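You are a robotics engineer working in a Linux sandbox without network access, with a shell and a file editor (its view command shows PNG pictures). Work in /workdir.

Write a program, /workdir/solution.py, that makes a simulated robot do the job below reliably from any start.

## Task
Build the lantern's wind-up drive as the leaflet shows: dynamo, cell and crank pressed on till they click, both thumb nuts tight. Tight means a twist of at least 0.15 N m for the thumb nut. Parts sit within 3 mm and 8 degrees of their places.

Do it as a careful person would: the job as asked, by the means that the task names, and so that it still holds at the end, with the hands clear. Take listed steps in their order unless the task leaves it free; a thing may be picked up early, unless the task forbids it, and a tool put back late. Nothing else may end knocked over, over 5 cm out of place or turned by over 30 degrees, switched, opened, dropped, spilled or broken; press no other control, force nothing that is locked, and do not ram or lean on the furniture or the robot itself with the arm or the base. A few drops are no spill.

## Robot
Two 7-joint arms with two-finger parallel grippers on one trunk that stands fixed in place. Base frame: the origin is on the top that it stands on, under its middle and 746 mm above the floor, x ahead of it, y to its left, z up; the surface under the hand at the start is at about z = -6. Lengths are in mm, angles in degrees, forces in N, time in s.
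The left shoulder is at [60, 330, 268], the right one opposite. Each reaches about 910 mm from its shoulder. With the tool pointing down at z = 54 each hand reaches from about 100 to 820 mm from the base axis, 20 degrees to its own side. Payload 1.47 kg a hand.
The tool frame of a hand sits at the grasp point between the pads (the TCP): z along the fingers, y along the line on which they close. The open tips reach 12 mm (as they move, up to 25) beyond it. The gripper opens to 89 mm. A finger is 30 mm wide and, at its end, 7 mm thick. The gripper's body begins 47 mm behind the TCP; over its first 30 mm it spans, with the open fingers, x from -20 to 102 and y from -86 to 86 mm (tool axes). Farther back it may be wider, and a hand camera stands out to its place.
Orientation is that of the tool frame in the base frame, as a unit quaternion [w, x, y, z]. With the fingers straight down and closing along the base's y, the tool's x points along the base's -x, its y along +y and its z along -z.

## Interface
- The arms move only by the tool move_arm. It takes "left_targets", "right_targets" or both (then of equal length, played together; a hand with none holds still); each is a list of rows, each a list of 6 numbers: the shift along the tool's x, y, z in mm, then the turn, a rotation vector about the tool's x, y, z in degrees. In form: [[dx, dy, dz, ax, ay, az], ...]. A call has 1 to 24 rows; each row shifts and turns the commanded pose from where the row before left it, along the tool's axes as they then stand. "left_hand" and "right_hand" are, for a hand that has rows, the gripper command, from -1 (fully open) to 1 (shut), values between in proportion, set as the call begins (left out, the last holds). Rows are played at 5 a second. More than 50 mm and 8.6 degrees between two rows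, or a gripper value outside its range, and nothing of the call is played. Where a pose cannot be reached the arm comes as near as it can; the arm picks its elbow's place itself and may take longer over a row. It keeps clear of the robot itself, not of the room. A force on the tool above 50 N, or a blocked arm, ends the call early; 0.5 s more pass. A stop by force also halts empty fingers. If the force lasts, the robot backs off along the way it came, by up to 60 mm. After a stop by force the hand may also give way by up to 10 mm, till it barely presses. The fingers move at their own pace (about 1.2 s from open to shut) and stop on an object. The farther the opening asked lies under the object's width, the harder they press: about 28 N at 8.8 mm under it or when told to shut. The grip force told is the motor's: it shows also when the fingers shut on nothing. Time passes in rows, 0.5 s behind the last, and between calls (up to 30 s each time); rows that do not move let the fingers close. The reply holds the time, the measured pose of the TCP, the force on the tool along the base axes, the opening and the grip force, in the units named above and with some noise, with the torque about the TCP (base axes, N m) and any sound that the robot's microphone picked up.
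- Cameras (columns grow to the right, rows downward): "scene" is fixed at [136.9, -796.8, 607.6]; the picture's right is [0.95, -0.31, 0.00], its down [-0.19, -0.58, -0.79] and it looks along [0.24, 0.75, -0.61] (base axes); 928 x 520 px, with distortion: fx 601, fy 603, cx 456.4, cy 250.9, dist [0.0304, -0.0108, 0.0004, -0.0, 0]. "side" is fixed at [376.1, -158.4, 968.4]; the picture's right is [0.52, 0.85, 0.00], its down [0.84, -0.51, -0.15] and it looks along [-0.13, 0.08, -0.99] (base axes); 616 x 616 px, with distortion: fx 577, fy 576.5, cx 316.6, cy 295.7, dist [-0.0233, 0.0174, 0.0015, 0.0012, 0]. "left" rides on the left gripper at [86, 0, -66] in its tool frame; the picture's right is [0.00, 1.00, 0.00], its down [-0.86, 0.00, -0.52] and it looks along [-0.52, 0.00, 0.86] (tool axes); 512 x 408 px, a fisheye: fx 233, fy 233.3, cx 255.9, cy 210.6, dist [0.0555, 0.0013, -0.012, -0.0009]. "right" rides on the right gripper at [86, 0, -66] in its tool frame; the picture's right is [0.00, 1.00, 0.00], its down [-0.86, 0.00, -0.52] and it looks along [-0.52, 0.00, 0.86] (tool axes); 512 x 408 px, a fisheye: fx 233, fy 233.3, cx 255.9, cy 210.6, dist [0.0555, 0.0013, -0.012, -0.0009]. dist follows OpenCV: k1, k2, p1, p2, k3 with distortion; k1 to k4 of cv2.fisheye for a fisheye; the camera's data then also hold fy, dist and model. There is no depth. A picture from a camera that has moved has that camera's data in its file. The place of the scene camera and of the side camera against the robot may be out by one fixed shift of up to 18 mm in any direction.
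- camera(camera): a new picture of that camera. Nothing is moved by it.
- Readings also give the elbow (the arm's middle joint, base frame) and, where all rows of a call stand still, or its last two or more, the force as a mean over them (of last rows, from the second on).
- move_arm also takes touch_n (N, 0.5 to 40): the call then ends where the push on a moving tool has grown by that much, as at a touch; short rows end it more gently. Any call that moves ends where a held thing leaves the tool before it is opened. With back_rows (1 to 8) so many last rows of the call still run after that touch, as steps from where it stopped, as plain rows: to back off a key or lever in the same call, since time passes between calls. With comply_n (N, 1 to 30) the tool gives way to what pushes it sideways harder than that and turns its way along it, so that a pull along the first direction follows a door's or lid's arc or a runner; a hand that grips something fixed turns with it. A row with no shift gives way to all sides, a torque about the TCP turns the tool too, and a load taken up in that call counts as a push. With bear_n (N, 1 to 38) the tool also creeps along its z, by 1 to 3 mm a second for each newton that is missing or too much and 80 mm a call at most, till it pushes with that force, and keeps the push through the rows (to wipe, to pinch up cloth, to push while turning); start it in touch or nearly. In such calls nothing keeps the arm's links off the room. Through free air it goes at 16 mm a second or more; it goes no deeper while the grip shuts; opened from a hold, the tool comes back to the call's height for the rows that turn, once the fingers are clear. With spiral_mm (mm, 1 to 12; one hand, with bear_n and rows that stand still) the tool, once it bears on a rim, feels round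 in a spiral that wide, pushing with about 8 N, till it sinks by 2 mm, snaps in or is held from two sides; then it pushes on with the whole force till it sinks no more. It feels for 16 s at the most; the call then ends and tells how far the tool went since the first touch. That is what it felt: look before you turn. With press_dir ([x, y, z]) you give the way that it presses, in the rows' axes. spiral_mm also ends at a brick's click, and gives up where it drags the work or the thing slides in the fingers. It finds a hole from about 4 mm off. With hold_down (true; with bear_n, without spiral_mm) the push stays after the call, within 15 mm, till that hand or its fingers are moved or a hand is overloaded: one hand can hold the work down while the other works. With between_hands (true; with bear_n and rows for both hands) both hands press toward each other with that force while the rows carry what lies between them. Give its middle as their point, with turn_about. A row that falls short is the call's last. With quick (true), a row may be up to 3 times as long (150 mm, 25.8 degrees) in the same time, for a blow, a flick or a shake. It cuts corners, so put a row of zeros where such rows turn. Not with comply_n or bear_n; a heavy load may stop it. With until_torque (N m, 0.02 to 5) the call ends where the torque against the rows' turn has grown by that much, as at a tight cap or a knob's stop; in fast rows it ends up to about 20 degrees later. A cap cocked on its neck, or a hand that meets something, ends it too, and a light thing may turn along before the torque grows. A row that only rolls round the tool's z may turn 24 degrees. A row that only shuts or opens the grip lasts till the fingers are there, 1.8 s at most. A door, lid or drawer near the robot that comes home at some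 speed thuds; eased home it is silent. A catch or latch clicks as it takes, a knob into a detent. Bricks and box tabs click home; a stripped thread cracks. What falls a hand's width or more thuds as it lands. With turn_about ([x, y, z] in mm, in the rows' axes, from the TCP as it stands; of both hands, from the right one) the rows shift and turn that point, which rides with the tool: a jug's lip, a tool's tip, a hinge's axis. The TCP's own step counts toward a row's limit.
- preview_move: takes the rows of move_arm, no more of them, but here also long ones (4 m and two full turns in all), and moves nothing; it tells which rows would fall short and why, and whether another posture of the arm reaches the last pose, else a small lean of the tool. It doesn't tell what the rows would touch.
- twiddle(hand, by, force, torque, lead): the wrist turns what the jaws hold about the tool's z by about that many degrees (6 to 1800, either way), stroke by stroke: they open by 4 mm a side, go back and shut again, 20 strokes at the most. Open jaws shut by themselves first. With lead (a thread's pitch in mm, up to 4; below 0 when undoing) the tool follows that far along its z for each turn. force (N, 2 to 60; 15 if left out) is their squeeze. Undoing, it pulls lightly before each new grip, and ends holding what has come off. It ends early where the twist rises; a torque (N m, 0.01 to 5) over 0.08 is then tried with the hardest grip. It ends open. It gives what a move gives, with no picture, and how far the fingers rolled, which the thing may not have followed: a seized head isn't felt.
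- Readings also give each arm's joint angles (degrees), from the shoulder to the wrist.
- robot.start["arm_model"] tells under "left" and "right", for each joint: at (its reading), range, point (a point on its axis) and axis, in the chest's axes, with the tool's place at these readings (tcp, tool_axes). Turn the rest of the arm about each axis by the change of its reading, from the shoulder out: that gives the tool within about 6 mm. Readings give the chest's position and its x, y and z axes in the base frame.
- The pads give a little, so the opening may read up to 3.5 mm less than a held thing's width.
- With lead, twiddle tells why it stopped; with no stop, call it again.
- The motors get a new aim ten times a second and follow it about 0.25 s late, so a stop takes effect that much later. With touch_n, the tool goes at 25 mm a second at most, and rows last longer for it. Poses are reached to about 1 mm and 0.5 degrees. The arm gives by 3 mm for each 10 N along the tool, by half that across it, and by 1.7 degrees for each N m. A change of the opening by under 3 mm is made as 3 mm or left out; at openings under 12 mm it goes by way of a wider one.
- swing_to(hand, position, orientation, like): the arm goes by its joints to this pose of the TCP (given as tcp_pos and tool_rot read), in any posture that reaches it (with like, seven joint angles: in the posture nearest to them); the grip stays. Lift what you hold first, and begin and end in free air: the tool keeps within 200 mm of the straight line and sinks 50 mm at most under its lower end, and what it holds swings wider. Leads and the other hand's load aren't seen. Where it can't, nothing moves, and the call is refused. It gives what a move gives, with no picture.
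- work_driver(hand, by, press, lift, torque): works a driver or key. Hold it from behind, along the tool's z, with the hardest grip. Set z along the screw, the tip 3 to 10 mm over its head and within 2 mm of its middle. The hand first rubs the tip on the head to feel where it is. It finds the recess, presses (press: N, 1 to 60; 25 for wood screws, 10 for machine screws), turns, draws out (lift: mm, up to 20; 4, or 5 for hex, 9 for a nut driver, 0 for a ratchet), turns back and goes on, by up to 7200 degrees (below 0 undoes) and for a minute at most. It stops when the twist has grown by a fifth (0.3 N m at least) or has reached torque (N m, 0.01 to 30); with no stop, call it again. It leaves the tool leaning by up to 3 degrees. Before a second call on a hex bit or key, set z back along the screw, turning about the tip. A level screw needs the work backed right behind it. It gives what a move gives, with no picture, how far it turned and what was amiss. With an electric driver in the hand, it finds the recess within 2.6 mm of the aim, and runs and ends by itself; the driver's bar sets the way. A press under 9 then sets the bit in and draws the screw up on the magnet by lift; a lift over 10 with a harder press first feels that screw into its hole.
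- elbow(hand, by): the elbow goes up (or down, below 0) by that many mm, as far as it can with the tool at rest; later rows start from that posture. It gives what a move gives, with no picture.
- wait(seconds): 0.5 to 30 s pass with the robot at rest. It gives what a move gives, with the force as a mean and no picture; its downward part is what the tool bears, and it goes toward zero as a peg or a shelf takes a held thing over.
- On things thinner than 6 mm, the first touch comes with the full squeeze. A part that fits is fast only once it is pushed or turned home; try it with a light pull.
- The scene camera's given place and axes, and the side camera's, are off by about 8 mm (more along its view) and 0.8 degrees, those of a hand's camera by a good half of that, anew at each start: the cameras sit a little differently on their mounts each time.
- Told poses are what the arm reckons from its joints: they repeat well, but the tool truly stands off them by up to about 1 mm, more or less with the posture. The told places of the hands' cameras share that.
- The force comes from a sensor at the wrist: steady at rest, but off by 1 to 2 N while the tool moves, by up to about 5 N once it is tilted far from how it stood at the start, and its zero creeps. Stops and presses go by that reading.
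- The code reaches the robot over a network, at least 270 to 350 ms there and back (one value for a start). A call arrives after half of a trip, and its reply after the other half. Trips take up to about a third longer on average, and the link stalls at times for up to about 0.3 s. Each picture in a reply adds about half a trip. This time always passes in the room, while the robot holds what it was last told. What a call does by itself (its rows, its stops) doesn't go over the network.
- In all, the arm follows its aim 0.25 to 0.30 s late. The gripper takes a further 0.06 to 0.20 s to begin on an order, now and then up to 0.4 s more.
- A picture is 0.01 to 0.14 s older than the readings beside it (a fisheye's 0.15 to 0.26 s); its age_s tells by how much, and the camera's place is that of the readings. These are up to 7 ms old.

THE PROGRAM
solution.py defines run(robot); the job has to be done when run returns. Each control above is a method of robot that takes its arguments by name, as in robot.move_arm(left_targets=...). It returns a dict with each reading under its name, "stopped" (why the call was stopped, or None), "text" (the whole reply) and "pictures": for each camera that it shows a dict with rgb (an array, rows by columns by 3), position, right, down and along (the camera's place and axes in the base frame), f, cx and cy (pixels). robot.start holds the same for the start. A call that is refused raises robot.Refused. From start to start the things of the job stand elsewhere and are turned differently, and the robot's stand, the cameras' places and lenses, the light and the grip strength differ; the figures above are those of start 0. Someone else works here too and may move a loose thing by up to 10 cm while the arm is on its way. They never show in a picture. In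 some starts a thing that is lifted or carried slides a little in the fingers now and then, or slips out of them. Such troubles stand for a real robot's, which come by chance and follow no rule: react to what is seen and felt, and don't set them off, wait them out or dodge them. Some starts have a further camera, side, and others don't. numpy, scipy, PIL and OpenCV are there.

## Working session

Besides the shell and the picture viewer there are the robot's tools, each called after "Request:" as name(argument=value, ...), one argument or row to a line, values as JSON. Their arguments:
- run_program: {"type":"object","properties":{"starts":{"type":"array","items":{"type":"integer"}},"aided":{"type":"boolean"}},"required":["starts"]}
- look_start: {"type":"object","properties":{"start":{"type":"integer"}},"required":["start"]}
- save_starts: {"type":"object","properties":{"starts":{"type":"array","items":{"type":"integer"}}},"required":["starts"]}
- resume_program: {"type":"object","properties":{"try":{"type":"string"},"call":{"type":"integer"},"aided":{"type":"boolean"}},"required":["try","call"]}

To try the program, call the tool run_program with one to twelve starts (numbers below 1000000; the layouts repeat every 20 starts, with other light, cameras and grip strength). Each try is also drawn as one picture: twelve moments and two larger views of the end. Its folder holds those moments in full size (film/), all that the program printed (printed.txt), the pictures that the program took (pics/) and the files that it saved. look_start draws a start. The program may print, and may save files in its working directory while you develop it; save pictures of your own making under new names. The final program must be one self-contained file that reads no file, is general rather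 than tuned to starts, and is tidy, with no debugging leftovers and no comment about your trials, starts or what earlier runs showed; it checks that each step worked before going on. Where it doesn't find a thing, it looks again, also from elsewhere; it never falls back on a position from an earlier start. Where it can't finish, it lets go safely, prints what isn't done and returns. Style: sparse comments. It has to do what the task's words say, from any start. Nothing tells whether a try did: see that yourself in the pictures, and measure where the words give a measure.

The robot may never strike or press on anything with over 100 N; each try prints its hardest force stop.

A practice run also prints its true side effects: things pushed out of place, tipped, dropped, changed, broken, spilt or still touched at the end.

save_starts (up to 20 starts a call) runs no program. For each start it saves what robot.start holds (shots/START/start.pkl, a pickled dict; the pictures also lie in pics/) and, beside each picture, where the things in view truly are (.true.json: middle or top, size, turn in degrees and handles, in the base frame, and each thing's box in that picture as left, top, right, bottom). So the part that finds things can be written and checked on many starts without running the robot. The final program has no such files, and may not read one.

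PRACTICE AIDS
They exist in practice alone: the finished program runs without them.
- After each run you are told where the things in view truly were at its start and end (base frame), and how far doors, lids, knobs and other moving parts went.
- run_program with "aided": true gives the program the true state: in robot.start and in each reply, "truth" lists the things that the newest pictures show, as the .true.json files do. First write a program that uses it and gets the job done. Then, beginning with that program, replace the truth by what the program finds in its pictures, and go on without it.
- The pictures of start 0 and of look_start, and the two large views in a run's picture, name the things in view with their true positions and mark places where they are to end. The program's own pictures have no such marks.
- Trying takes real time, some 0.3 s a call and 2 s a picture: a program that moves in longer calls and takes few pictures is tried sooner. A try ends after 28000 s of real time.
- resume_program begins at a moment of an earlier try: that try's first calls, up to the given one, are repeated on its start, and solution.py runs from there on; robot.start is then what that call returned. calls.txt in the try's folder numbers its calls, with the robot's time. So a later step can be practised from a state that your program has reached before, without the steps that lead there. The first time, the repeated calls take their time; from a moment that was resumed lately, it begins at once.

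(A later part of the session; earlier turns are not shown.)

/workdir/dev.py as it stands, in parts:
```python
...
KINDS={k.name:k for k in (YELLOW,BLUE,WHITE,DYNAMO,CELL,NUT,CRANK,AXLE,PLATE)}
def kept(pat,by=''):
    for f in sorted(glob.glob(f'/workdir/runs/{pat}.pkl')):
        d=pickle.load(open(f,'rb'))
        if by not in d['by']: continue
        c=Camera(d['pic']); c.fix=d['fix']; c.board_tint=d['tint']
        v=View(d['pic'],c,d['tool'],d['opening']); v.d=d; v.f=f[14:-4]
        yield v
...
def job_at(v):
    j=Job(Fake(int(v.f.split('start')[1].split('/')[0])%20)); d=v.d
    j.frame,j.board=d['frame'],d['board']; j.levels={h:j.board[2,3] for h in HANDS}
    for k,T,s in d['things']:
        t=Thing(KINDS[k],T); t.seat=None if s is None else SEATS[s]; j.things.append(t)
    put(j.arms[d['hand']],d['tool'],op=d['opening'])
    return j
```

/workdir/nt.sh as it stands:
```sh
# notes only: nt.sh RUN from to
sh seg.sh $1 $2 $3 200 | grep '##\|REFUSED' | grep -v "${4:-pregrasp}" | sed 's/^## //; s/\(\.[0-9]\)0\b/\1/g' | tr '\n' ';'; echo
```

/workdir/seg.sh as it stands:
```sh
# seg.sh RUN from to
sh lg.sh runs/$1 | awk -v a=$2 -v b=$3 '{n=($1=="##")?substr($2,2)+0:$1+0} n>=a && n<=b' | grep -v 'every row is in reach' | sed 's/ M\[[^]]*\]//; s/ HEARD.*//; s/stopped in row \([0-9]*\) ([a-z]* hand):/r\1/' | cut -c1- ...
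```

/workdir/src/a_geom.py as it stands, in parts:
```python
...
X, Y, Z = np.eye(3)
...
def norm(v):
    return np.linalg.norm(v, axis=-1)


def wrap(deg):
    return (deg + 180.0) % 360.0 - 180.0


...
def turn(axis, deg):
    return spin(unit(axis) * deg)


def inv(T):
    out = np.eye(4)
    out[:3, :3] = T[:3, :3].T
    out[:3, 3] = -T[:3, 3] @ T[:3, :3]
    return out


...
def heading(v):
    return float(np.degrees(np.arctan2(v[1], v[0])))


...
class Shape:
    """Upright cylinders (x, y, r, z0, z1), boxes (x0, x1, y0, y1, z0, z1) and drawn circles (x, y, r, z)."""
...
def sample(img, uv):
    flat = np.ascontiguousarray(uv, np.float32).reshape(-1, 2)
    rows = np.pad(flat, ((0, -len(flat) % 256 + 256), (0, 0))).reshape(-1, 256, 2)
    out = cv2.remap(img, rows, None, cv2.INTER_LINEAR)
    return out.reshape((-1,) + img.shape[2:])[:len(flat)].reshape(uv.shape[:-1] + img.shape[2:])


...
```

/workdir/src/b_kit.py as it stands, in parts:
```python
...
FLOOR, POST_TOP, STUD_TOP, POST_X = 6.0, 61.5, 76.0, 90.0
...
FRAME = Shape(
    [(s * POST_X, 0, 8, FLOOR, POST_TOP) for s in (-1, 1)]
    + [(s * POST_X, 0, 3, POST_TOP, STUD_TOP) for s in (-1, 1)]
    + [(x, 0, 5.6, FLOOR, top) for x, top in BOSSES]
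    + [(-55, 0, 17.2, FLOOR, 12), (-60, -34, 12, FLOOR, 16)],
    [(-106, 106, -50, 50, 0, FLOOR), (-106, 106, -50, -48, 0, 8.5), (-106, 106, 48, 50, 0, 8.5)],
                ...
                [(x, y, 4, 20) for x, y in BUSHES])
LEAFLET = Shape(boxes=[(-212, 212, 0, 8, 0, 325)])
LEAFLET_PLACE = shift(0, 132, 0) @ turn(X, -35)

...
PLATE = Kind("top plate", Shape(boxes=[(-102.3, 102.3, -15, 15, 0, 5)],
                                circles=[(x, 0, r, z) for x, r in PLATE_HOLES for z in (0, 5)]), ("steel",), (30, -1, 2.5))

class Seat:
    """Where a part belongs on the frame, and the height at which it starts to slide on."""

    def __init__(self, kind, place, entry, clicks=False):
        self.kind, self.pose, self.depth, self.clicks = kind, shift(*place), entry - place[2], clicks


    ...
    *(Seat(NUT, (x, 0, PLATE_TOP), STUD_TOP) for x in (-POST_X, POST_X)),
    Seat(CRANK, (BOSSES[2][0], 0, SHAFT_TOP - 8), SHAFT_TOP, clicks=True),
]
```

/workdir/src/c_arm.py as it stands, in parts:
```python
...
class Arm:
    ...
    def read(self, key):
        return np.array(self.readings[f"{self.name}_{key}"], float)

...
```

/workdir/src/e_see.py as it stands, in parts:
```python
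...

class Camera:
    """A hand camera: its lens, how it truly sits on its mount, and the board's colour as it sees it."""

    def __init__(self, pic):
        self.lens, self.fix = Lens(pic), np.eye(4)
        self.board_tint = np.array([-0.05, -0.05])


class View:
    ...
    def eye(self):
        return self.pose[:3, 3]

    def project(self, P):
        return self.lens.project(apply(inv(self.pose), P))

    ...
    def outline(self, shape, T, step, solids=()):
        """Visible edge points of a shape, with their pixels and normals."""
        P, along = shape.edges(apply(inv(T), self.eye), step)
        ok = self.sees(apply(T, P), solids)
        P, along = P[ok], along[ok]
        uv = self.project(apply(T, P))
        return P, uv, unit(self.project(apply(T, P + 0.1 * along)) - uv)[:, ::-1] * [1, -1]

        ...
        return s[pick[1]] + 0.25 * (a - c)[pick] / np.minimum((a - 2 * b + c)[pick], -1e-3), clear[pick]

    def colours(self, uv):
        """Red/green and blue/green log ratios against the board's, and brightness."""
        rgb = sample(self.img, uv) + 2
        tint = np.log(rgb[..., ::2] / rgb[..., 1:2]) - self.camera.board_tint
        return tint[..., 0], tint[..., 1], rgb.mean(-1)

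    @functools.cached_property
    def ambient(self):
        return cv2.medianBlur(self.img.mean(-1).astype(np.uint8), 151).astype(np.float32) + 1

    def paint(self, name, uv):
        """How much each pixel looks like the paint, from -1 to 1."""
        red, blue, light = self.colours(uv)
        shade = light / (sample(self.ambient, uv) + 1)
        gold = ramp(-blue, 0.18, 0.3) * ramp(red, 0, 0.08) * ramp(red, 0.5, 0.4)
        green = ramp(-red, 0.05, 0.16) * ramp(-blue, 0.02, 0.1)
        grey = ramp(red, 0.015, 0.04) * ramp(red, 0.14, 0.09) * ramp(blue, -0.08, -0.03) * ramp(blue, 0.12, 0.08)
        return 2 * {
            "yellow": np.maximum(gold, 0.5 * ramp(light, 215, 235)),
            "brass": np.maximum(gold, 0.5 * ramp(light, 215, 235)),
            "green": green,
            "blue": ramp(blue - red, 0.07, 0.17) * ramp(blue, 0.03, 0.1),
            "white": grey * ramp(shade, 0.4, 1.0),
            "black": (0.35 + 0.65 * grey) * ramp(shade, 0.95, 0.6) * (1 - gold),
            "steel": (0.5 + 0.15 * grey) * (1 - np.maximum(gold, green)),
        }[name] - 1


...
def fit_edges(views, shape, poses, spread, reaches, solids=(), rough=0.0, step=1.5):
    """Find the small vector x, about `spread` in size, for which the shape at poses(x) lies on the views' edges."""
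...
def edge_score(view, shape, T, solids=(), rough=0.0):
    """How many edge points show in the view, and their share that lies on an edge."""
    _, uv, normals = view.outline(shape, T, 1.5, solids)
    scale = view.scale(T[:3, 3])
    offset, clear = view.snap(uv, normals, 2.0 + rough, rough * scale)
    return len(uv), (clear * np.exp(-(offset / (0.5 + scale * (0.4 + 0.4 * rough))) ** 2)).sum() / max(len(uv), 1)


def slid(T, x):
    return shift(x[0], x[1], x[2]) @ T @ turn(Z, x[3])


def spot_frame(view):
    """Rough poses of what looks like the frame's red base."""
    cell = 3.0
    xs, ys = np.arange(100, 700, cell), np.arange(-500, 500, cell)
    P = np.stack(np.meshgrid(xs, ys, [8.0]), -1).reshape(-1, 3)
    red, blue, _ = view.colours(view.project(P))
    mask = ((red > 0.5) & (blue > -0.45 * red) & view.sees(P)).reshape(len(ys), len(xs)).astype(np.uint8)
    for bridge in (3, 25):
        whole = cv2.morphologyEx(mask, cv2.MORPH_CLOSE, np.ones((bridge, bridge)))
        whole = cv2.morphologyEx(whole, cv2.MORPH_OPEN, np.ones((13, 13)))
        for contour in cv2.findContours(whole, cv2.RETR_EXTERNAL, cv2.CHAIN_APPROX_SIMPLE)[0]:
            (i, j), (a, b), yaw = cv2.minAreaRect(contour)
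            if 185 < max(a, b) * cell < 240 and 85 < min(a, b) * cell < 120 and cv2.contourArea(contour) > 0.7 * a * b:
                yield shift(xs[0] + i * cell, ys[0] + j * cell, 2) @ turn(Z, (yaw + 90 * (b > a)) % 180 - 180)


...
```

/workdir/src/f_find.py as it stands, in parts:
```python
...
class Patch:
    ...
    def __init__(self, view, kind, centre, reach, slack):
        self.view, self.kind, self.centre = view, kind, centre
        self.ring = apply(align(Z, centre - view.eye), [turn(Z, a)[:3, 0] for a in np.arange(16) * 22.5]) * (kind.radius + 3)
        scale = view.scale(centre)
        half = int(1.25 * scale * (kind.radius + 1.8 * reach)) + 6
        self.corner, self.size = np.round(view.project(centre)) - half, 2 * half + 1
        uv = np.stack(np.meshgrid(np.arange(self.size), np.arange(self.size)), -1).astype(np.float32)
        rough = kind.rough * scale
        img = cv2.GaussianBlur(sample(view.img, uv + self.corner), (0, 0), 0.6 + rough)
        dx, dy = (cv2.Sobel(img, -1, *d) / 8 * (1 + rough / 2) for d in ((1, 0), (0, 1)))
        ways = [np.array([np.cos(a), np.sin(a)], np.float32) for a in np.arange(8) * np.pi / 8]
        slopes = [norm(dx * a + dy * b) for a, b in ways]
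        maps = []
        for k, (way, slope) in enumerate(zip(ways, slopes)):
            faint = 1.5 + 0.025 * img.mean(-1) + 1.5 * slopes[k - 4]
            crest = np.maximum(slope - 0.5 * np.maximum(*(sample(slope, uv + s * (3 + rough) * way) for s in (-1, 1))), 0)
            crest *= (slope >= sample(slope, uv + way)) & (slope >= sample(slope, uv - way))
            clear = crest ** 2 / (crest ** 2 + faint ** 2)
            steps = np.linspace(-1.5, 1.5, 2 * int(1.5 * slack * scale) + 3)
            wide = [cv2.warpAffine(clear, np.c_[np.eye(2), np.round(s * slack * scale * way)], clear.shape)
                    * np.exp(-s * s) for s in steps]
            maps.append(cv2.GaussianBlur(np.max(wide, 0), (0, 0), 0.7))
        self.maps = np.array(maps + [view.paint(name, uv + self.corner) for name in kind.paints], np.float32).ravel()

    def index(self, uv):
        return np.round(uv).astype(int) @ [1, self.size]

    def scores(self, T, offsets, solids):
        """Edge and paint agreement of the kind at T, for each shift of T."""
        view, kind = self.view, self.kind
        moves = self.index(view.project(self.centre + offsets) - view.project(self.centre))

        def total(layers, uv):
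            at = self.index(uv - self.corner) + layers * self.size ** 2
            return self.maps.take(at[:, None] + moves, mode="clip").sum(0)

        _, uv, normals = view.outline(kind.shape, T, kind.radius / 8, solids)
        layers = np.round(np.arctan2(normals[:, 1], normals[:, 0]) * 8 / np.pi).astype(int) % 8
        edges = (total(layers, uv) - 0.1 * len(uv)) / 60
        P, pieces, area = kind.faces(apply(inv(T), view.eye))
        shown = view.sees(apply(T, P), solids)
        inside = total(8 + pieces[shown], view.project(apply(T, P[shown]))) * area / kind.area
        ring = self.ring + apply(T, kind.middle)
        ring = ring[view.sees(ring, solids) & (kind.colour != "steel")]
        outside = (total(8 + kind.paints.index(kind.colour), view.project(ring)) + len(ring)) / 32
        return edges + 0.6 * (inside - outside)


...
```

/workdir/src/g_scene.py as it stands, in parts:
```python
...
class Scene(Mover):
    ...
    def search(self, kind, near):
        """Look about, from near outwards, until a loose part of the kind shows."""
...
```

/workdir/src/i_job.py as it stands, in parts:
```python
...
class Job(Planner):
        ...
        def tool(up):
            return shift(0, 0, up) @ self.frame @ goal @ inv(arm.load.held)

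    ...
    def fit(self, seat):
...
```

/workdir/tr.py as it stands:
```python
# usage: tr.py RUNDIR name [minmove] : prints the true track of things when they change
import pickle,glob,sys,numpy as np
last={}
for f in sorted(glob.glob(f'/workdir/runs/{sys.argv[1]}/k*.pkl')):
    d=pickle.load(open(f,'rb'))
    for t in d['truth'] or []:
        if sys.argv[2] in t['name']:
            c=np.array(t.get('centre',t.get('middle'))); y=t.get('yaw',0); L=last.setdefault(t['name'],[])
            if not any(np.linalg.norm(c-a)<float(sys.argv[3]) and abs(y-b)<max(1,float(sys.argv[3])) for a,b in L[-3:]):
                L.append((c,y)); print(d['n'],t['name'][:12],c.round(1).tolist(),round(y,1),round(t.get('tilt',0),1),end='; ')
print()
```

View /tmp/a.png

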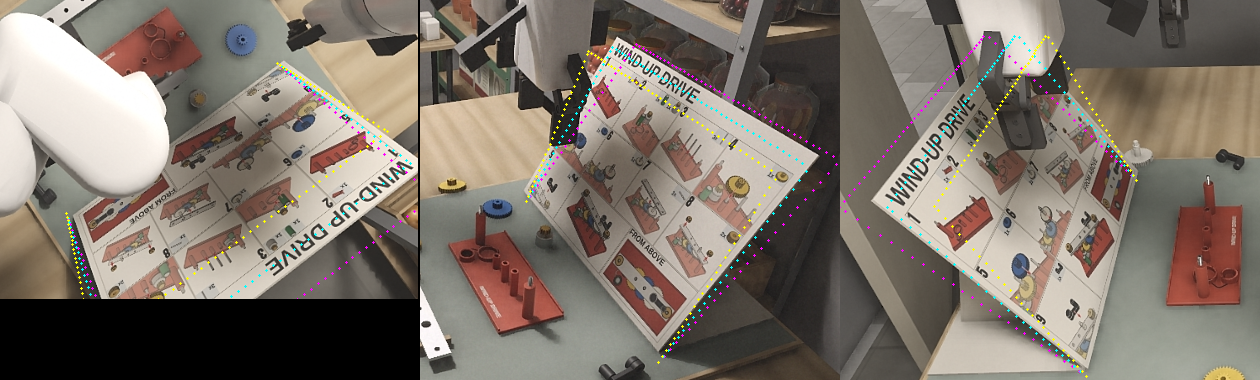

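```bash
cd /workdir && rm -rf src_v2 && cp -r src src_v2 && cat > ed.py <<'E'
import re
class F:
    def __init__(s,f): s.f='/workdir/src/'+f; s.s=open(s.f).read()
    def rep(s,a,b):
        assert s.s.count(a)==1,(s.s.count(a),a); s.s=s.s.replace(a,b); return s.save()
    def fn(s,name,new):
        """replace def/class `name` (any indent) by new text"""
        m=list(re.finditer(r'^( *)(def|class) '+name+r'\b',s.s,re.M)); assert len(m)==1,(name,len(m)); m=m[0]
        e=re.compile(r'\n+(?= {0,%d}[^ \n)])|\n*\Z'%len(m.group(1))).search(s.s,m.end())
        s.s=s.s[:m.start()]+new.strip('\n')+s.s[e.start():]
        if not new.strip(): s.s=re.sub(r'\n{4,}(?= )','\n\n',re.sub(r'\n{4,}(?=\S)','\n\n\n',s.s))
        return s.save()
    def save(s): open(s.f,'w').write(s.s); return s
E
python3 - <<'E'
from ed import F
f=F('b_kit.py')
f.rep("(-212, 212, 0, 8, 0, 325)","(-212, 212, 0, 8, 0, 303)").rep("turn(X, -35)","turn(X, -28)").rep("SHAFT_TOP - 8","SHAFT_TOP - 6")
f.rep('''

class Seat:''','''
COVERED_FRAME = Shape(FRAME.cyls, [*FRAME.boxes, *PLATE.shape.boxes + POST_TOP * Z[:, None]],
                      [*FRAME.circles, *PLATE.shape.circles + [0, 0, 0, POST_TOP]])


class Seat:'''[1:])
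f=F('e_see.py')
f.rep('''class Camera:''','''def edge_maps(img, slack, rough=0.0):
    """How near each pixel lies to a clear edge, for eight directions of the edge's normal."""
    uv = np.stack(np.meshgrid(np.arange(img.shape[1]), np.arange(img.shape[0])), -1).astype(np.float32)
    img = cv2.GaussianBlur(img, (0, 0), 0.6 + rough)
    dx, dy = (cv2.Sobel(img, -1, *d) / 8 * (1 + rough / 2) for d in ((1, 0), (0, 1)))
    ways = [np.array([np.cos(a), np.sin(a)], np.float32) for a in np.arange(8) * np.pi / 8]
    slopes, maps = [norm(dx * a + dy * b) for a, b in ways], []
    for k, (way, slope) in enumerate(zip(ways, slopes)):
        faint = 1.5 + 0.025 * img.mean(-1) + 1.5 * slopes[k - 4]
        crest = np.maximum(slope - 0.5 * np.maximum(*(sample(slope, uv + s * (3 + rough) * way) for s in (-1, 1))), 0)
        crest *= (slope >= sample(slope, uv + way)) & (slope >= sample(slope, uv - way))
        clear = crest ** 2 / (crest ** 2 + faint ** 2)
        wide = [cv2.warpAffine(clear, np.c_[np.eye(2), np.round(s * slack * way)], clear.shape[::-1]) * np.exp(-s * s)
                for s in np.linspace(-1.5, 1.5, 2 * int(1.5 * slack) + 3)]
        maps.append(cv2.GaussianBlur(np.max(wide, 0), (0, 0), 0.7))
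    return maps


def edge_layers(normals):
    return np.round(np.arctan2(normals[..., 1], normals[..., 0]) * 8 / np.pi).astype(int) % 8


class Camera:''')
f.rep('''    def paint(self, name, uv):''','''    @functools.cached_property
    def edges(self):
        return np.pad(edge_maps(self.img, 1.6), ((0, 0), (1, 1), (1, 1)))

    def votes(self, shape, T, poses, solids=()):
        """For each pose near T, how many of the shape's edge points then lie on edges."""
        P, _, normals = self.outline(shape, T, 1.5, solids)
        some = slice(None, None, len(P) // 250 + 1)
        uv = self.project(P[some] @ poses[:, :3, :3].transpose(0, 2, 1) + poses[:, None, :3, 3])
        u, v = np.moveaxis(np.clip(np.round(uv).astype(int), -1, self.lens.size[::-1]) + 1, -1, 0)
        return self.edges[edge_layers(normals[some]), v, u].sum(1)

    def paint(self, name, uv):''')
f.rep('''def spot_frame(view):''','''def mean_score(views, shape, T, solids=(), rough=0.0):
    counts, scores = np.transpose([edge_score(view, shape, T, solids, rough) for view in views])
    return counts @ scores / max(counts.sum(), 1)


def likely_slides(views, shape, T, solids, reach, step=1.25, yaws=(0,), count=3):
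    """The best few distinct poses of the shape slid and turned on its level."""
    axis = np.arange(-reach, reach + 0.1, step)
    moves = np.array(list(itertools.product(yaws, axis, axis)))
    poses = np.repeat([T @ turn(Z, yaw) for yaw in yaws], len(axis) ** 2, 0)
    poses[:, :2, 3] += moves[:, 1:]
    votes = sum(view.votes(shape, T, poses, solids) for view in views)
    for _ in range(count):
        best = votes.argmax()
        votes[norm(moves - moves[best]) < 2 * step] = 0
        yield poses[best]


def find_level(views, shape, T, solids=(), riders=(), reach=10.0, yaw=5.0):
    """Follow a shape that may have slid a little, with the riders (in its axes) on it: (score, pose)."""
    def hiding(pose):
        return [*solids, *((rider, pose @ place) for rider, place in riders)]

    fits = []
    for guess in (T, *likely_slides(views, shape, T, hiding(T), reach, reach / 8, np.linspace(-yaw, yaw, 15))):
        pose = slid(guess, fit_edges(views, shape, lambda x: [slid(guess, x)] * len(views), [5, 5, 0.01, 3],
                                     (4, 2.5, 1.5, 1.5), hiding(guess), step=2.0))
        fits.append((mean_score(views, shape, pose, hiding(pose)), pose))
    return max(fits, key=lambda fit: fit[0])


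def spot_frame(view):''')
f=F('f_find.py')
a=f.s.index("        rough = kind.rough * scale\n"); b=f.s.index("        self.maps = np.array(")
f.rep(f.s[a:b],"        maps = edge_maps(sample(view.img, uv + self.corner), slack * scale, kind.rough * scale)\n")
f.rep("""        layers = np.round(np.arctan2(normals[:, 1], normals[:, 0]) * 8 / np.pi).astype(int) % 8
        edges = (total(layers, uv)""","""        edges = (total(edge_layers(normals), uv)""")
E
grep -n -B3 -A4 COVERED src/b_kit.py | cut -c1-80; cat > /tmp/s.py <<'E'
exec(open('dev.py').read())
import multiprocessing as mp
def one(s):
  out=[];errs=[]
  for v in kept(f'011_start{s}/k*'):
    if not v.d['by'].startswith(('mount','check')): continue
    tr=[t for t in v.d['truth'] if 'frame' in t['name']]
    if not tr: continue
    F0=v.d['frame']; th=[(KINDS[k],T,st) for k,T,st in v.d['things']]
    cov=any(k is PLATE and st is not None for k,T,st in th); sh=COVERED_FRAME if cov else FRAME
    riders=[(k.shape,inv(F0)@T) for k,T,st in th if st is not None and k is not PLATE]
    solids=[(KINDS[v.d['load'][0]].shape,v.tool@v.d['load'][1])] if v.d['load'] else []
    t0=time.time(); sc,G=find_level([v],sh,F0,solids,riders); dt=time.time()-t0
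    e=np.r_[G[:2,3]-tr[0]['centre'][:2],wrap(heading(G[:,0])-tr[0]['yaw'])]; errs.append(np.r_[e,sc])
    if norm(e[:2])>1.6 or abs(e[2])>1 or sc<0.4: out.append(f"{v.d['n']}{v.d['by'][0]} {sc:.2f} {np.round(e,1)}")
  return f"{s} {len(errs)} {np.mean(errs,0)} {np.std(errs,0)} {dt:.1f}s "+'; '.join(out)
for r in mp.Pool(2).imap(one,(0,1,2,3,13,14)): print(r)
E
OMP_NUM_THREADS=1 python3 - < /tmp/s.py
```

```text
65-PLATE_HOLES = ((-POST_X, 3.5), (BOSSES[0][0], 3.5), (BOSSES[1][0], 3.5), (BOS
66-PLATE = Kind("top plate", Shape(boxes=[(-102.3, 102.3, -15, 15, 0, 5)],
67-                                circles=[(x, 0, r, z) for x, r in PLATE_HOLES
68:COVERED_FRAME = Shape(FRAME.cyls, [*FRAME.boxes, *PLATE.shape.boxes + POST_TO
69-                      [*FRAME.circles, *PLATE.shape.circles + [0, 0, 0, POST_
70-
71-
72-class Seat:
0 24 [ 0.3  -0.4   0.27  0.54] [0.52 0.95 0.28 0.07] 0.5s 189m 0.50 [ 1.2 -1.3  0.6]; 201c 0.51 [ 0.9 -1.6  0.5]; 244c 0.53 [ 0.7 -1.5  0.3]; 399m 0.69 [0.6 1.8 0.2]; 490c 0.56 [-0.6 -1.8 -0.4]
1 33 [-0.54  0.26  0.51  0.55] [0.7  0.52 0.41 0.08] 0.5s 387m 0.76 [-1.5  0.9  0.7]; 425c 0.60 [-0.6  0.2  1.2]; 478m 0.52 [0.1 0.2 1. ]; 617c 0.52 [-1.6  0.7  0. ]; 633c 0.44 [-2.  -0.5  1. ]; 646c 0.51 [-1.5  0.4  1.1]
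2 34 [0.57 0.31 0.54 0.53] [0.9  1.18 0.42 0.07] 0.5s 299m 0.40 [ 2.  -0.6  0.4]; 307c 0.40 [ 2.2 -0.9  0.4]; 510m 0.57 [1.9 0.1 0.6]; 526c 0.55 [ 1.3 -0.   1.2]; 540c 0.48 [1.3 0.1 1. ]; 638m 0.37 [2.7 5.8 2.3]; 750c 0.54 [0.7 1.8 0.7]
3 35 [-0.44  0.67  0.35  0.52] [0.67 0.6  0.37 0.07] 0.5s 342m 0.53 [-0.4  1.6  0.3]; 439c 0.49 [0.2 0.7 1. ]; 538m 0.50 [-2.1  1.1  0.7]; 574c 0.46 [-2.3  1.5  0.7]; 590c 0.56 [-1.4  1.   1. ]; 604c 0.36 [-0.5  1.   0.9]; 617c 0.40 [-2.1  1.1 -0.1]
13 29 [ 0.18 -0.99 -0.03  0.57] [0.67 0.75 0.51 0.1 ] 0.5s 242m 0.59 [ 1.7 -0.4  0.4]; 428c 0.64 [ 0.1 -1.6 -0.3]; 488m 0.62 [-0.1 -1.8 -0.4]; 682c 0.53 [ 0.5 -1.9  0.7]; 695c 0.64 [-0.  -2.   0.5]; 739c 0.25 [-2.3 -2.9 -1.8]
14 33 [-0.2   0.12  0.73  0.48] [0.67 0.78 0.53 0.05] 0.6s 897m 0.52 [-0.8  0.2  1. ]; 905c 0.50 [0.3 0.4 1.4]; 928m 0.40 [1.8 0.1 1.4]; 936c 0.43 [1.  0.5 1.7]; 944c 0.51 [ 0.6 -0.2  1.3]; 956c 0.48 [ 0.8 -0.7  1.4]; 1010m 0.40 [ 0.1 -3.1  1.1]; 1018c 0.45 [-1.2  1.2  0.1]; 1130c 0.46 [-0.9  0.9  1.3]; 1141c 0.41 [-0.3  0.5  1.4]
```

```bash
cd /workdir && ls && wc -l src/*.py && cat src/a_geom.py src/b_kit.py
```

```text
ba.py
base.py
dbg.py
dev.py
dry.py
ed.py
exp1.py
exp2.py
exp3.py
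exp4.py
fitdims.py
lg.sh
mk.sh
nt.sh
pics
plantest.py
runs
seg.sh
shots
solution.py
src
src_v1
src_v2
start0
t1.py
tr.py
truth.py
vis.py
  224 src/a_geom.py
   88 src/b_kit.py
  176 src/c_arm.py
  215 src/d_plan.py
  246 src/e_see.py
  130 src/f_find.py
  262 src/g_scene.py
  186 src/h_grasp.py
  288 src/i_job.py
 1815 total
import contextlib
import functools
import itertools
import re

import cv2
import numpy as np
from scipy import ndimage
from scipy.spatial.transform import Rotation as Rot

X, Y, Z = np.eye(3)
HANDS = ("left", "right")


# ---------------------------------------------------------------- geometry

def unit(v):
    v = np.asarray(v, float)
    return v / (np.linalg.norm(v, axis=-1, keepdims=True) + 1e-12)


def norm(v):
    return np.linalg.norm(v, axis=-1)


def wrap(deg):
    return (deg + 180.0) % 360.0 - 180.0


def shift(*v):
    T = np.eye(4)
    T[:3, 3] = v[0] if len(v) == 1 else v
    return T


def spin(vec):
    T = np.eye(4)
    T[:3, :3] = cv2.Rodrigues(np.radians(np.asarray(vec, float)))[0]
    return T


def turn(axis, deg):
    return spin(unit(axis) * deg)


def inv(T):
    out = np.eye(4)
    out[:3, :3] = T[:3, :3].T
    out[:3, 3] = -T[:3, 3] @ T[:3, :3]
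    return out


def apply(T, P):
    return np.asarray(P, float) @ T[:3, :3].T + T[:3, 3]


def about(point, T):
    return shift(point) @ T @ shift(-np.asarray(point))


def placed(T, point):
    out = T.copy()
    out[:3, 3] = point
    return out


def rotvec(T):
    return Rot.from_matrix(T[:3, :3]).as_rotvec(degrees=True)


def heading(v):
    return float(np.degrees(np.arctan2(v[1], v[0])))


def angle(a, b):
    return float(np.degrees(np.arccos(np.clip(unit(a) @ unit(b), -1, 1))))


def align(a, b):
    axis = np.cross(a, b)
    if norm(axis) < 1e-9:
        axis = np.cross(a, [0.6, 0.8, 0.1])
    return turn(axis, angle(a, b))


def blend(A, B, s):
    return placed(A @ spin(s * rotvec(inv(A) @ B)), A[:3, 3] * (1 - s) + B[:3, 3] * s)


def directions(n):
    z, a = np.linspace(1, -1, n), np.arange(n) * np.pi * (3 - np.sqrt(5))
    return np.stack([np.sqrt(1 - z * z) * np.cos(a), np.sqrt(1 - z * z) * np.sin(a), z], 1)


class Shape:
    """Upright cylinders (x, y, r, z0, z1), boxes (x0, x1, y0, y1, z0, z1) and drawn circles (x, y, r, z)."""

    def __init__(self, cyls=(), boxes=(), circles=()):
        self.cyls = np.array(cyls, float).reshape(-1, 5)
        self.boxes = np.array(boxes, float).reshape(-1, 3, 2)
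        self.circles = np.array(circles, float).reshape(-1, 4)

    def distances(self, P):
        out = []
        P = P[..., None, :]
        if len(self.cyls):
            x, y, r, z0, z1 = self.cyls.T
            a = np.hypot(P[..., 0] - x, P[..., 1] - y) - r
            b = np.maximum(z0 - P[..., 2], P[..., 2] - z1)
            out.append(np.hypot(np.maximum(a, 0), np.maximum(b, 0)) + np.minimum(np.maximum(a, b), 0))
        if len(self.boxes):
            d = np.maximum(self.boxes[:, :, 0] - P, P - self.boxes[:, :, 1])
            out.append(norm(np.maximum(d, 0)) + np.minimum(d.max(-1), 0))
        return np.concatenate(out, -1)

    def distance(self, P):
        return self.distances(P).min(-1)

    def hits(self, eye, rays, grow=0.0):
        """Ray parameter of the first hit; inf for a miss."""
        d = np.where(np.abs(rays) < 1e-9, 1e-9, rays)[:, None, :]
        near, far = [], []
        if len(self.cyls):
            x, y, r, z0, z1 = self.cyls.T
            ox, oy = eye[0] - x, eye[1] - y
            a = d[..., 0] ** 2 + d[..., 1] ** 2
            b = d[..., 0] * ox + d[..., 1] * oy
            disc = b * b - a * (ox * ox + oy * oy - (r + grow) ** 2)
            root = np.sqrt(np.maximum(disc, 0))
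            t0, t1 = (z0 - grow - eye[2]) / d[..., 2], (z1 + grow - eye[2]) / d[..., 2]
            near.append(np.maximum((-b - root) / a, np.minimum(t0, t1)))
            far.append(np.where(disc > 0, np.minimum((root - b) / a, np.maximum(t0, t1)), -1))
        if len(self.boxes):
            t0, t1 = (self.boxes[:, :, 0] - grow - eye) / d, (self.boxes[:, :, 1] + grow - eye) / d
            near.append(np.minimum(t0, t1).max(-1))
            far.append(np.maximum(t0, t1).min(-1))
        near, far = np.hstack(near), np.hstack(far)
        return np.where((far > near) & (far > 0), near, np.inf).min(1)

    def edges(self, eye, step):
        """Points and tangents of the edges and outlines seen from eye."""
        pts, tan = [], []

        def line(a, b):
            n = max(2, int(norm(b - a) / step))
            pts.append(a + (b - a) * ((np.arange(n) + 0.5) / n)[:, None])
            tan.append(np.tile(unit(b - a), (n, 1)))

        rims = [(x, y, r, z) for x, y, r, z0, z1 in self.cyls for z in (z0, z1)]
        for x, y, r, z in rims + list(self.circles):
            a = np.linspace(0, 2 * np.pi, max(10, int(2 * np.pi * r / step)), endpoint=False)
            pts.append(np.stack([x + r * np.cos(a), y + r * np.sin(a), z + 0 * a], 1))
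            tan.append(np.stack([-np.sin(a), np.cos(a), 0 * a], 1))
        for x, y, r, z0, z1 in self.cyls:
            far = np.hypot(eye[0] - x, eye[1] - y)
            for side in (-1, 1) if far > 1.5 * r else ():
                a = np.arctan2(eye[1] - y, eye[0] - x) + side * np.arccos(r / far)
                foot = np.array([x + r * np.cos(a), y + r * np.sin(a), z0])
                line(foot, foot + Z * (z1 - z0))
        for box in self.boxes:
            corners = np.array(list(itertools.product(*box)))
            for i, bit in itertools.product(range(8), (1, 2, 4)):
                if not i & bit:
                    line(corners[i], corners[i | bit])
        pts, tan = np.vstack(pts), np.vstack(tan)
        seen = self.hits(eye, pts - eye, -0.05) > 1
        return pts[seen], tan[seen]

    def surface(self, step):
        def span(a, b):
            return np.linspace(a, b, max(2, int(np.ceil((b - a) / step)) + 1))

        def ring(r):
            a = np.linspace(0, 2 * np.pi, max(6, int(2 * np.pi * r / step)) if r else 1, endpoint=False)
            return np.stack([r * np.cos(a), r * np.sin(a), 0 * a], 1)

        pts = []
        for x, y, r, z0, z1 in self.cyls:
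            pts += [ring(r) + [x, y, z] for z in span(z0, z1)]
            pts += [ring(inner) + [x, y, z] for inner in span(0, r)[:-1] for z in (z0, z1)]
        for box, axis, side in itertools.product(self.boxes, range(3), (0, 1)):
            grid = [box[i, side:side + 1] if i == axis else span(*box[i]) for i in range(3)]
            pts.append(np.stack(np.meshgrid(*grid), -1).reshape(-1, 3))
        pts = np.vstack(pts)
        return pts[self.distance(pts) > -0.1]


# ---------------------------------------------------------------- pictures

def sample(img, uv):
    flat = np.ascontiguousarray(uv, np.float32).reshape(-1, 2)
    rows = np.pad(flat, ((0, -len(flat) % 256 + 256), (0, 0))).reshape(-1, 256, 2)
    out = cv2.remap(img, rows, None, cv2.INTER_LINEAR)
    return out.reshape((-1,) + img.shape[2:])[:len(flat)].reshape(uv.shape[:-1] + img.shape[2:])


class Lens:
    def __init__(self, pic):
        self.f = np.array([pic["f"], pic["fy"]])
        self.c = np.array([pic["cx"], pic["cy"]])
        self.k = np.array(pic["dist"])
        self.size = pic["rgb"].shape[:2]

    def bend(self, t):
        t2, k = t * t, self.k
        return 1 + t2 * (k[0] + t2 * (k[1] + t2 * (k[2] + t2 * k[3])))

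    def project(self, P):
        r = np.hypot(P[..., 0], P[..., 1]) + 1e-9
        t = np.minimum(np.arctan2(r, P[..., 2]), 1.5)
        return P[..., :2] * (t * self.bend(t) / r)[..., None] * self.f + self.c

    def rays(self, uv):
        xy = (np.asarray(uv, float) - self.c) / self.f
        t = r = np.clip(norm(xy), 1e-9, 1.4)
        for _ in range(6):
            t = r / self.bend(t)
        return np.concatenate([unit(xy) * np.sin(t)[..., None], np.cos(t)[..., None]], -1)


def told_pose(pic):
    T = shift(pic["position"])
    T[:3, :3] = Rot.from_matrix(np.stack([pic["right"], pic["down"], pic["along"]], 1)).as_matrix()
    return T


# ---------------------------------------------------------------- the kit
# Frame axes: x along the gear train towards the crank, y towards the leaflet, z up from the board.

FLOOR, POST_TOP, STUD_TOP, POST_X = 6.0, 61.5, 76.0, 90.0
BOSSES = ((-22.5, 29.0), (10.0, 39.0), (42.5, 49.0))
FRAME = Shape(
    [(s * POST_X, 0, 8, FLOOR, POST_TOP) for s in (-1, 1)]
    + [(s * POST_X, 0, 3, POST_TOP, STUD_TOP) for s in (-1, 1)]
    + [(x, 0, 5.6, FLOOR, top) for x, top in BOSSES]
    + [(-55, 0, 17.2, FLOOR, 12), (-60, -34, 12, FLOOR, 16)],
    [(-106, 106, -50, 50, 0, FLOOR), (-106, 106, -50, -48, 0, 8.5), (-106, 106, 48, 50, 0, 8.5)],
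    [(x, 0, 3.2, top) for x, top in BOSSES] + [(-55, 0, 14.8, 12), (-60, -34, 9.6, 16)])
BOARD_DEPTH = 9.0
BOARD = Shape(boxes=[(-260, 260, -200, 330, -BOARD_DEPTH, 0)])
BUSHES = [(x, -140.0) for x in (-125, -170, -215)]
PLATE_REST = (25.0, -140.0, 12.0)
HOLDERS = Shape([(x, y, 10, 0, 20) for x, y in BUSHES], [(x - 4, x + 4, -165, -115, 0, 12) for x in (-45, 95)],
                [(x, y, 4, 20) for x, y in BUSHES])
LEAFLET = Shape(boxes=[(-212, 212, 0, 8, 0, 303)])
LEAFLET_PLACE = shift(0, 132, 0) @ turn(X, -28)


class Kind:
    """A sort of part. The hold is its width, the height of the finger tips on it, and that of a slanted grip."""

    def __init__(self, name, shape, paints, hold, rough=0.0):
        self.name, self.shape, self.paints, self.rough = name, shape, paints, rough
        self.width, self.tips, self.waist = hold
        self.colour = max(paints, key=lambda paint: paint != "steel")
        self.points = shape.surface(3.0)
        self.height = self.points[:, 2].max()
        self.crown = self.points[norm(self.points[:, :2]) < 4, 2].max()
        self.middle = np.round(self.points.min(0) + self.points.max(0)) / 2
        self.radius = norm(self.points - self.middle).max()
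        self.round = not len(shape.boxes)
        self.area = np.mean([len(P) * area for P, _, area in map(self.faces, 400 * directions(12))])
        self.attitudes = [align(Z, way) for way in directions(140)] if self.round else [
            turn(Z, yaw) @ turn(Y, pitch) @ turn(X, roll)
            for yaw, pitch, roll in itertools.product(range(0, 360, 18), (-16, 0, 16), range(0, 360, 30))]

    def faces(self, eye):
        """Evenly spaced points as seen from eye, the piece each lies on, and the area each stands for."""
        steps = np.linspace(-self.radius, self.radius, 17)
        grid = np.stack(np.meshgrid(steps, steps, [0.0]), -1).reshape(-1, 3)
        rays = apply(align(Z, self.middle - eye), grid) + self.middle - eye
        far = self.shape.hits(eye, rays)
        P = eye + rays[np.isfinite(far)] * far[np.isfinite(far), None]
        return P, self.shape.distances(P).argmin(1), (steps[1] - steps[0]) ** 2


WHEEL = (0, 0, 25, 0, 8)
GEAR = Shape([WHEEL, (0, 0, 7.6, 8, 19)], circles=[(0, 0, 3, 0), (0, 0, 3, 19)])
YELLOW = Kind("yellow gear", GEAR, ("yellow",) * 2, (49, 1.8, 4), 0.9)
BLUE = Kind("blue gear", GEAR, ("blue",) * 2, (49, 1.8, 4), 0.9)
WHITE = Kind("white gear", Shape([WHEEL, (0, 0, 5.5, 8, 30), (0, 0, 4, 30, 38)]), ("white",) * 3, (49, 1.8, 4), 0.9)
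DYNAMO = Kind("dynamo", Shape([(0, 0, 13.8, 0, 20), (0, 0, 8, 23.5, 32)]), ("steel", "brass"), (28, 11, 16))
CELL = Kind("cell", Shape([(0, 0, 9, 0, 33.6), (0, 0, 7, 33.6, 34)]), ("green", "steel"), (18, 21, 26))
NUT = Kind("thumb nut", Shape([(0, 0, 12, 0, 10.6)], circles=[(0, 0, 3.3, 0), (0, 0, 3.3, 10.6)]), ("brass",),
           (23.5, 2.5, 8))
CRANK = Kind("crank", Shape([(0, 0, 10, 0, 15.5), (36, 0, 7, 6, 27.5)], [(8, 39.5, -6, 6, 0, 6)], [(0, 0, 4, 0)]),
             ("black",) * 3, (20, 3, 13))
AXLE = Kind("axle", Shape([(0, 0, 3, 0, 65.6)]), ("steel",), (6, 46, 48))
PLATE_HOLES = ((-POST_X, 3.5), (BOSSES[0][0], 3.5), (BOSSES[1][0], 3.5), (BOSSES[2][0], 6.5), (POST_X, 3.5))
PLATE = Kind("top plate", Shape(boxes=[(-102.3, 102.3, -15, 15, 0, 5)],
                                circles=[(x, 0, r, z) for x, r in PLATE_HOLES for z in (0, 5)]), ("steel",), (30, -1, 2.5))
COVERED_FRAME = Shape(FRAME.cyls, [*FRAME.boxes, *PLATE.shape.boxes + POST_TOP * Z[:, None]],
                      [*FRAME.circles, *PLATE.shape.circles + [0, 0, 0, POST_TOP]])


class Seat:
    """Where a part belongs on the frame, and the height at which it starts to slide on."""

    def __init__(self, kind, place, entry, clicks=False):
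        self.kind, self.pose, self.depth, self.clicks = kind, shift(*place), entry - place[2], clicks


AXLE_TOP, SHAFT_TOP, PLATE_TOP = FLOOR + 66, BOSSES[2][1] + 38, POST_TOP + 5
SEATS = [
    Seat(DYNAMO, (-55, 0, FLOOR), 12, clicks=True),
    Seat(CELL, (-60, -34, FLOOR), 16, clicks=True),
    *(Seat(AXLE, (x, 0, FLOOR), top) for x, top in BOSSES),
    *(Seat(kind, (x, 0, top), AXLE_TOP) for kind, (x, top) in zip((YELLOW, BLUE, WHITE), BOSSES)),
    Seat(PLATE, (0, 0, POST_TOP), STUD_TOP),
    *(Seat(NUT, (x, 0, PLATE_TOP), STUD_TOP) for x in (-POST_X, POST_X)),
    Seat(CRANK, (BOSSES[2][0], 0, SHAFT_TOP - 6), SHAFT_TOP, clicks=True),
]
```

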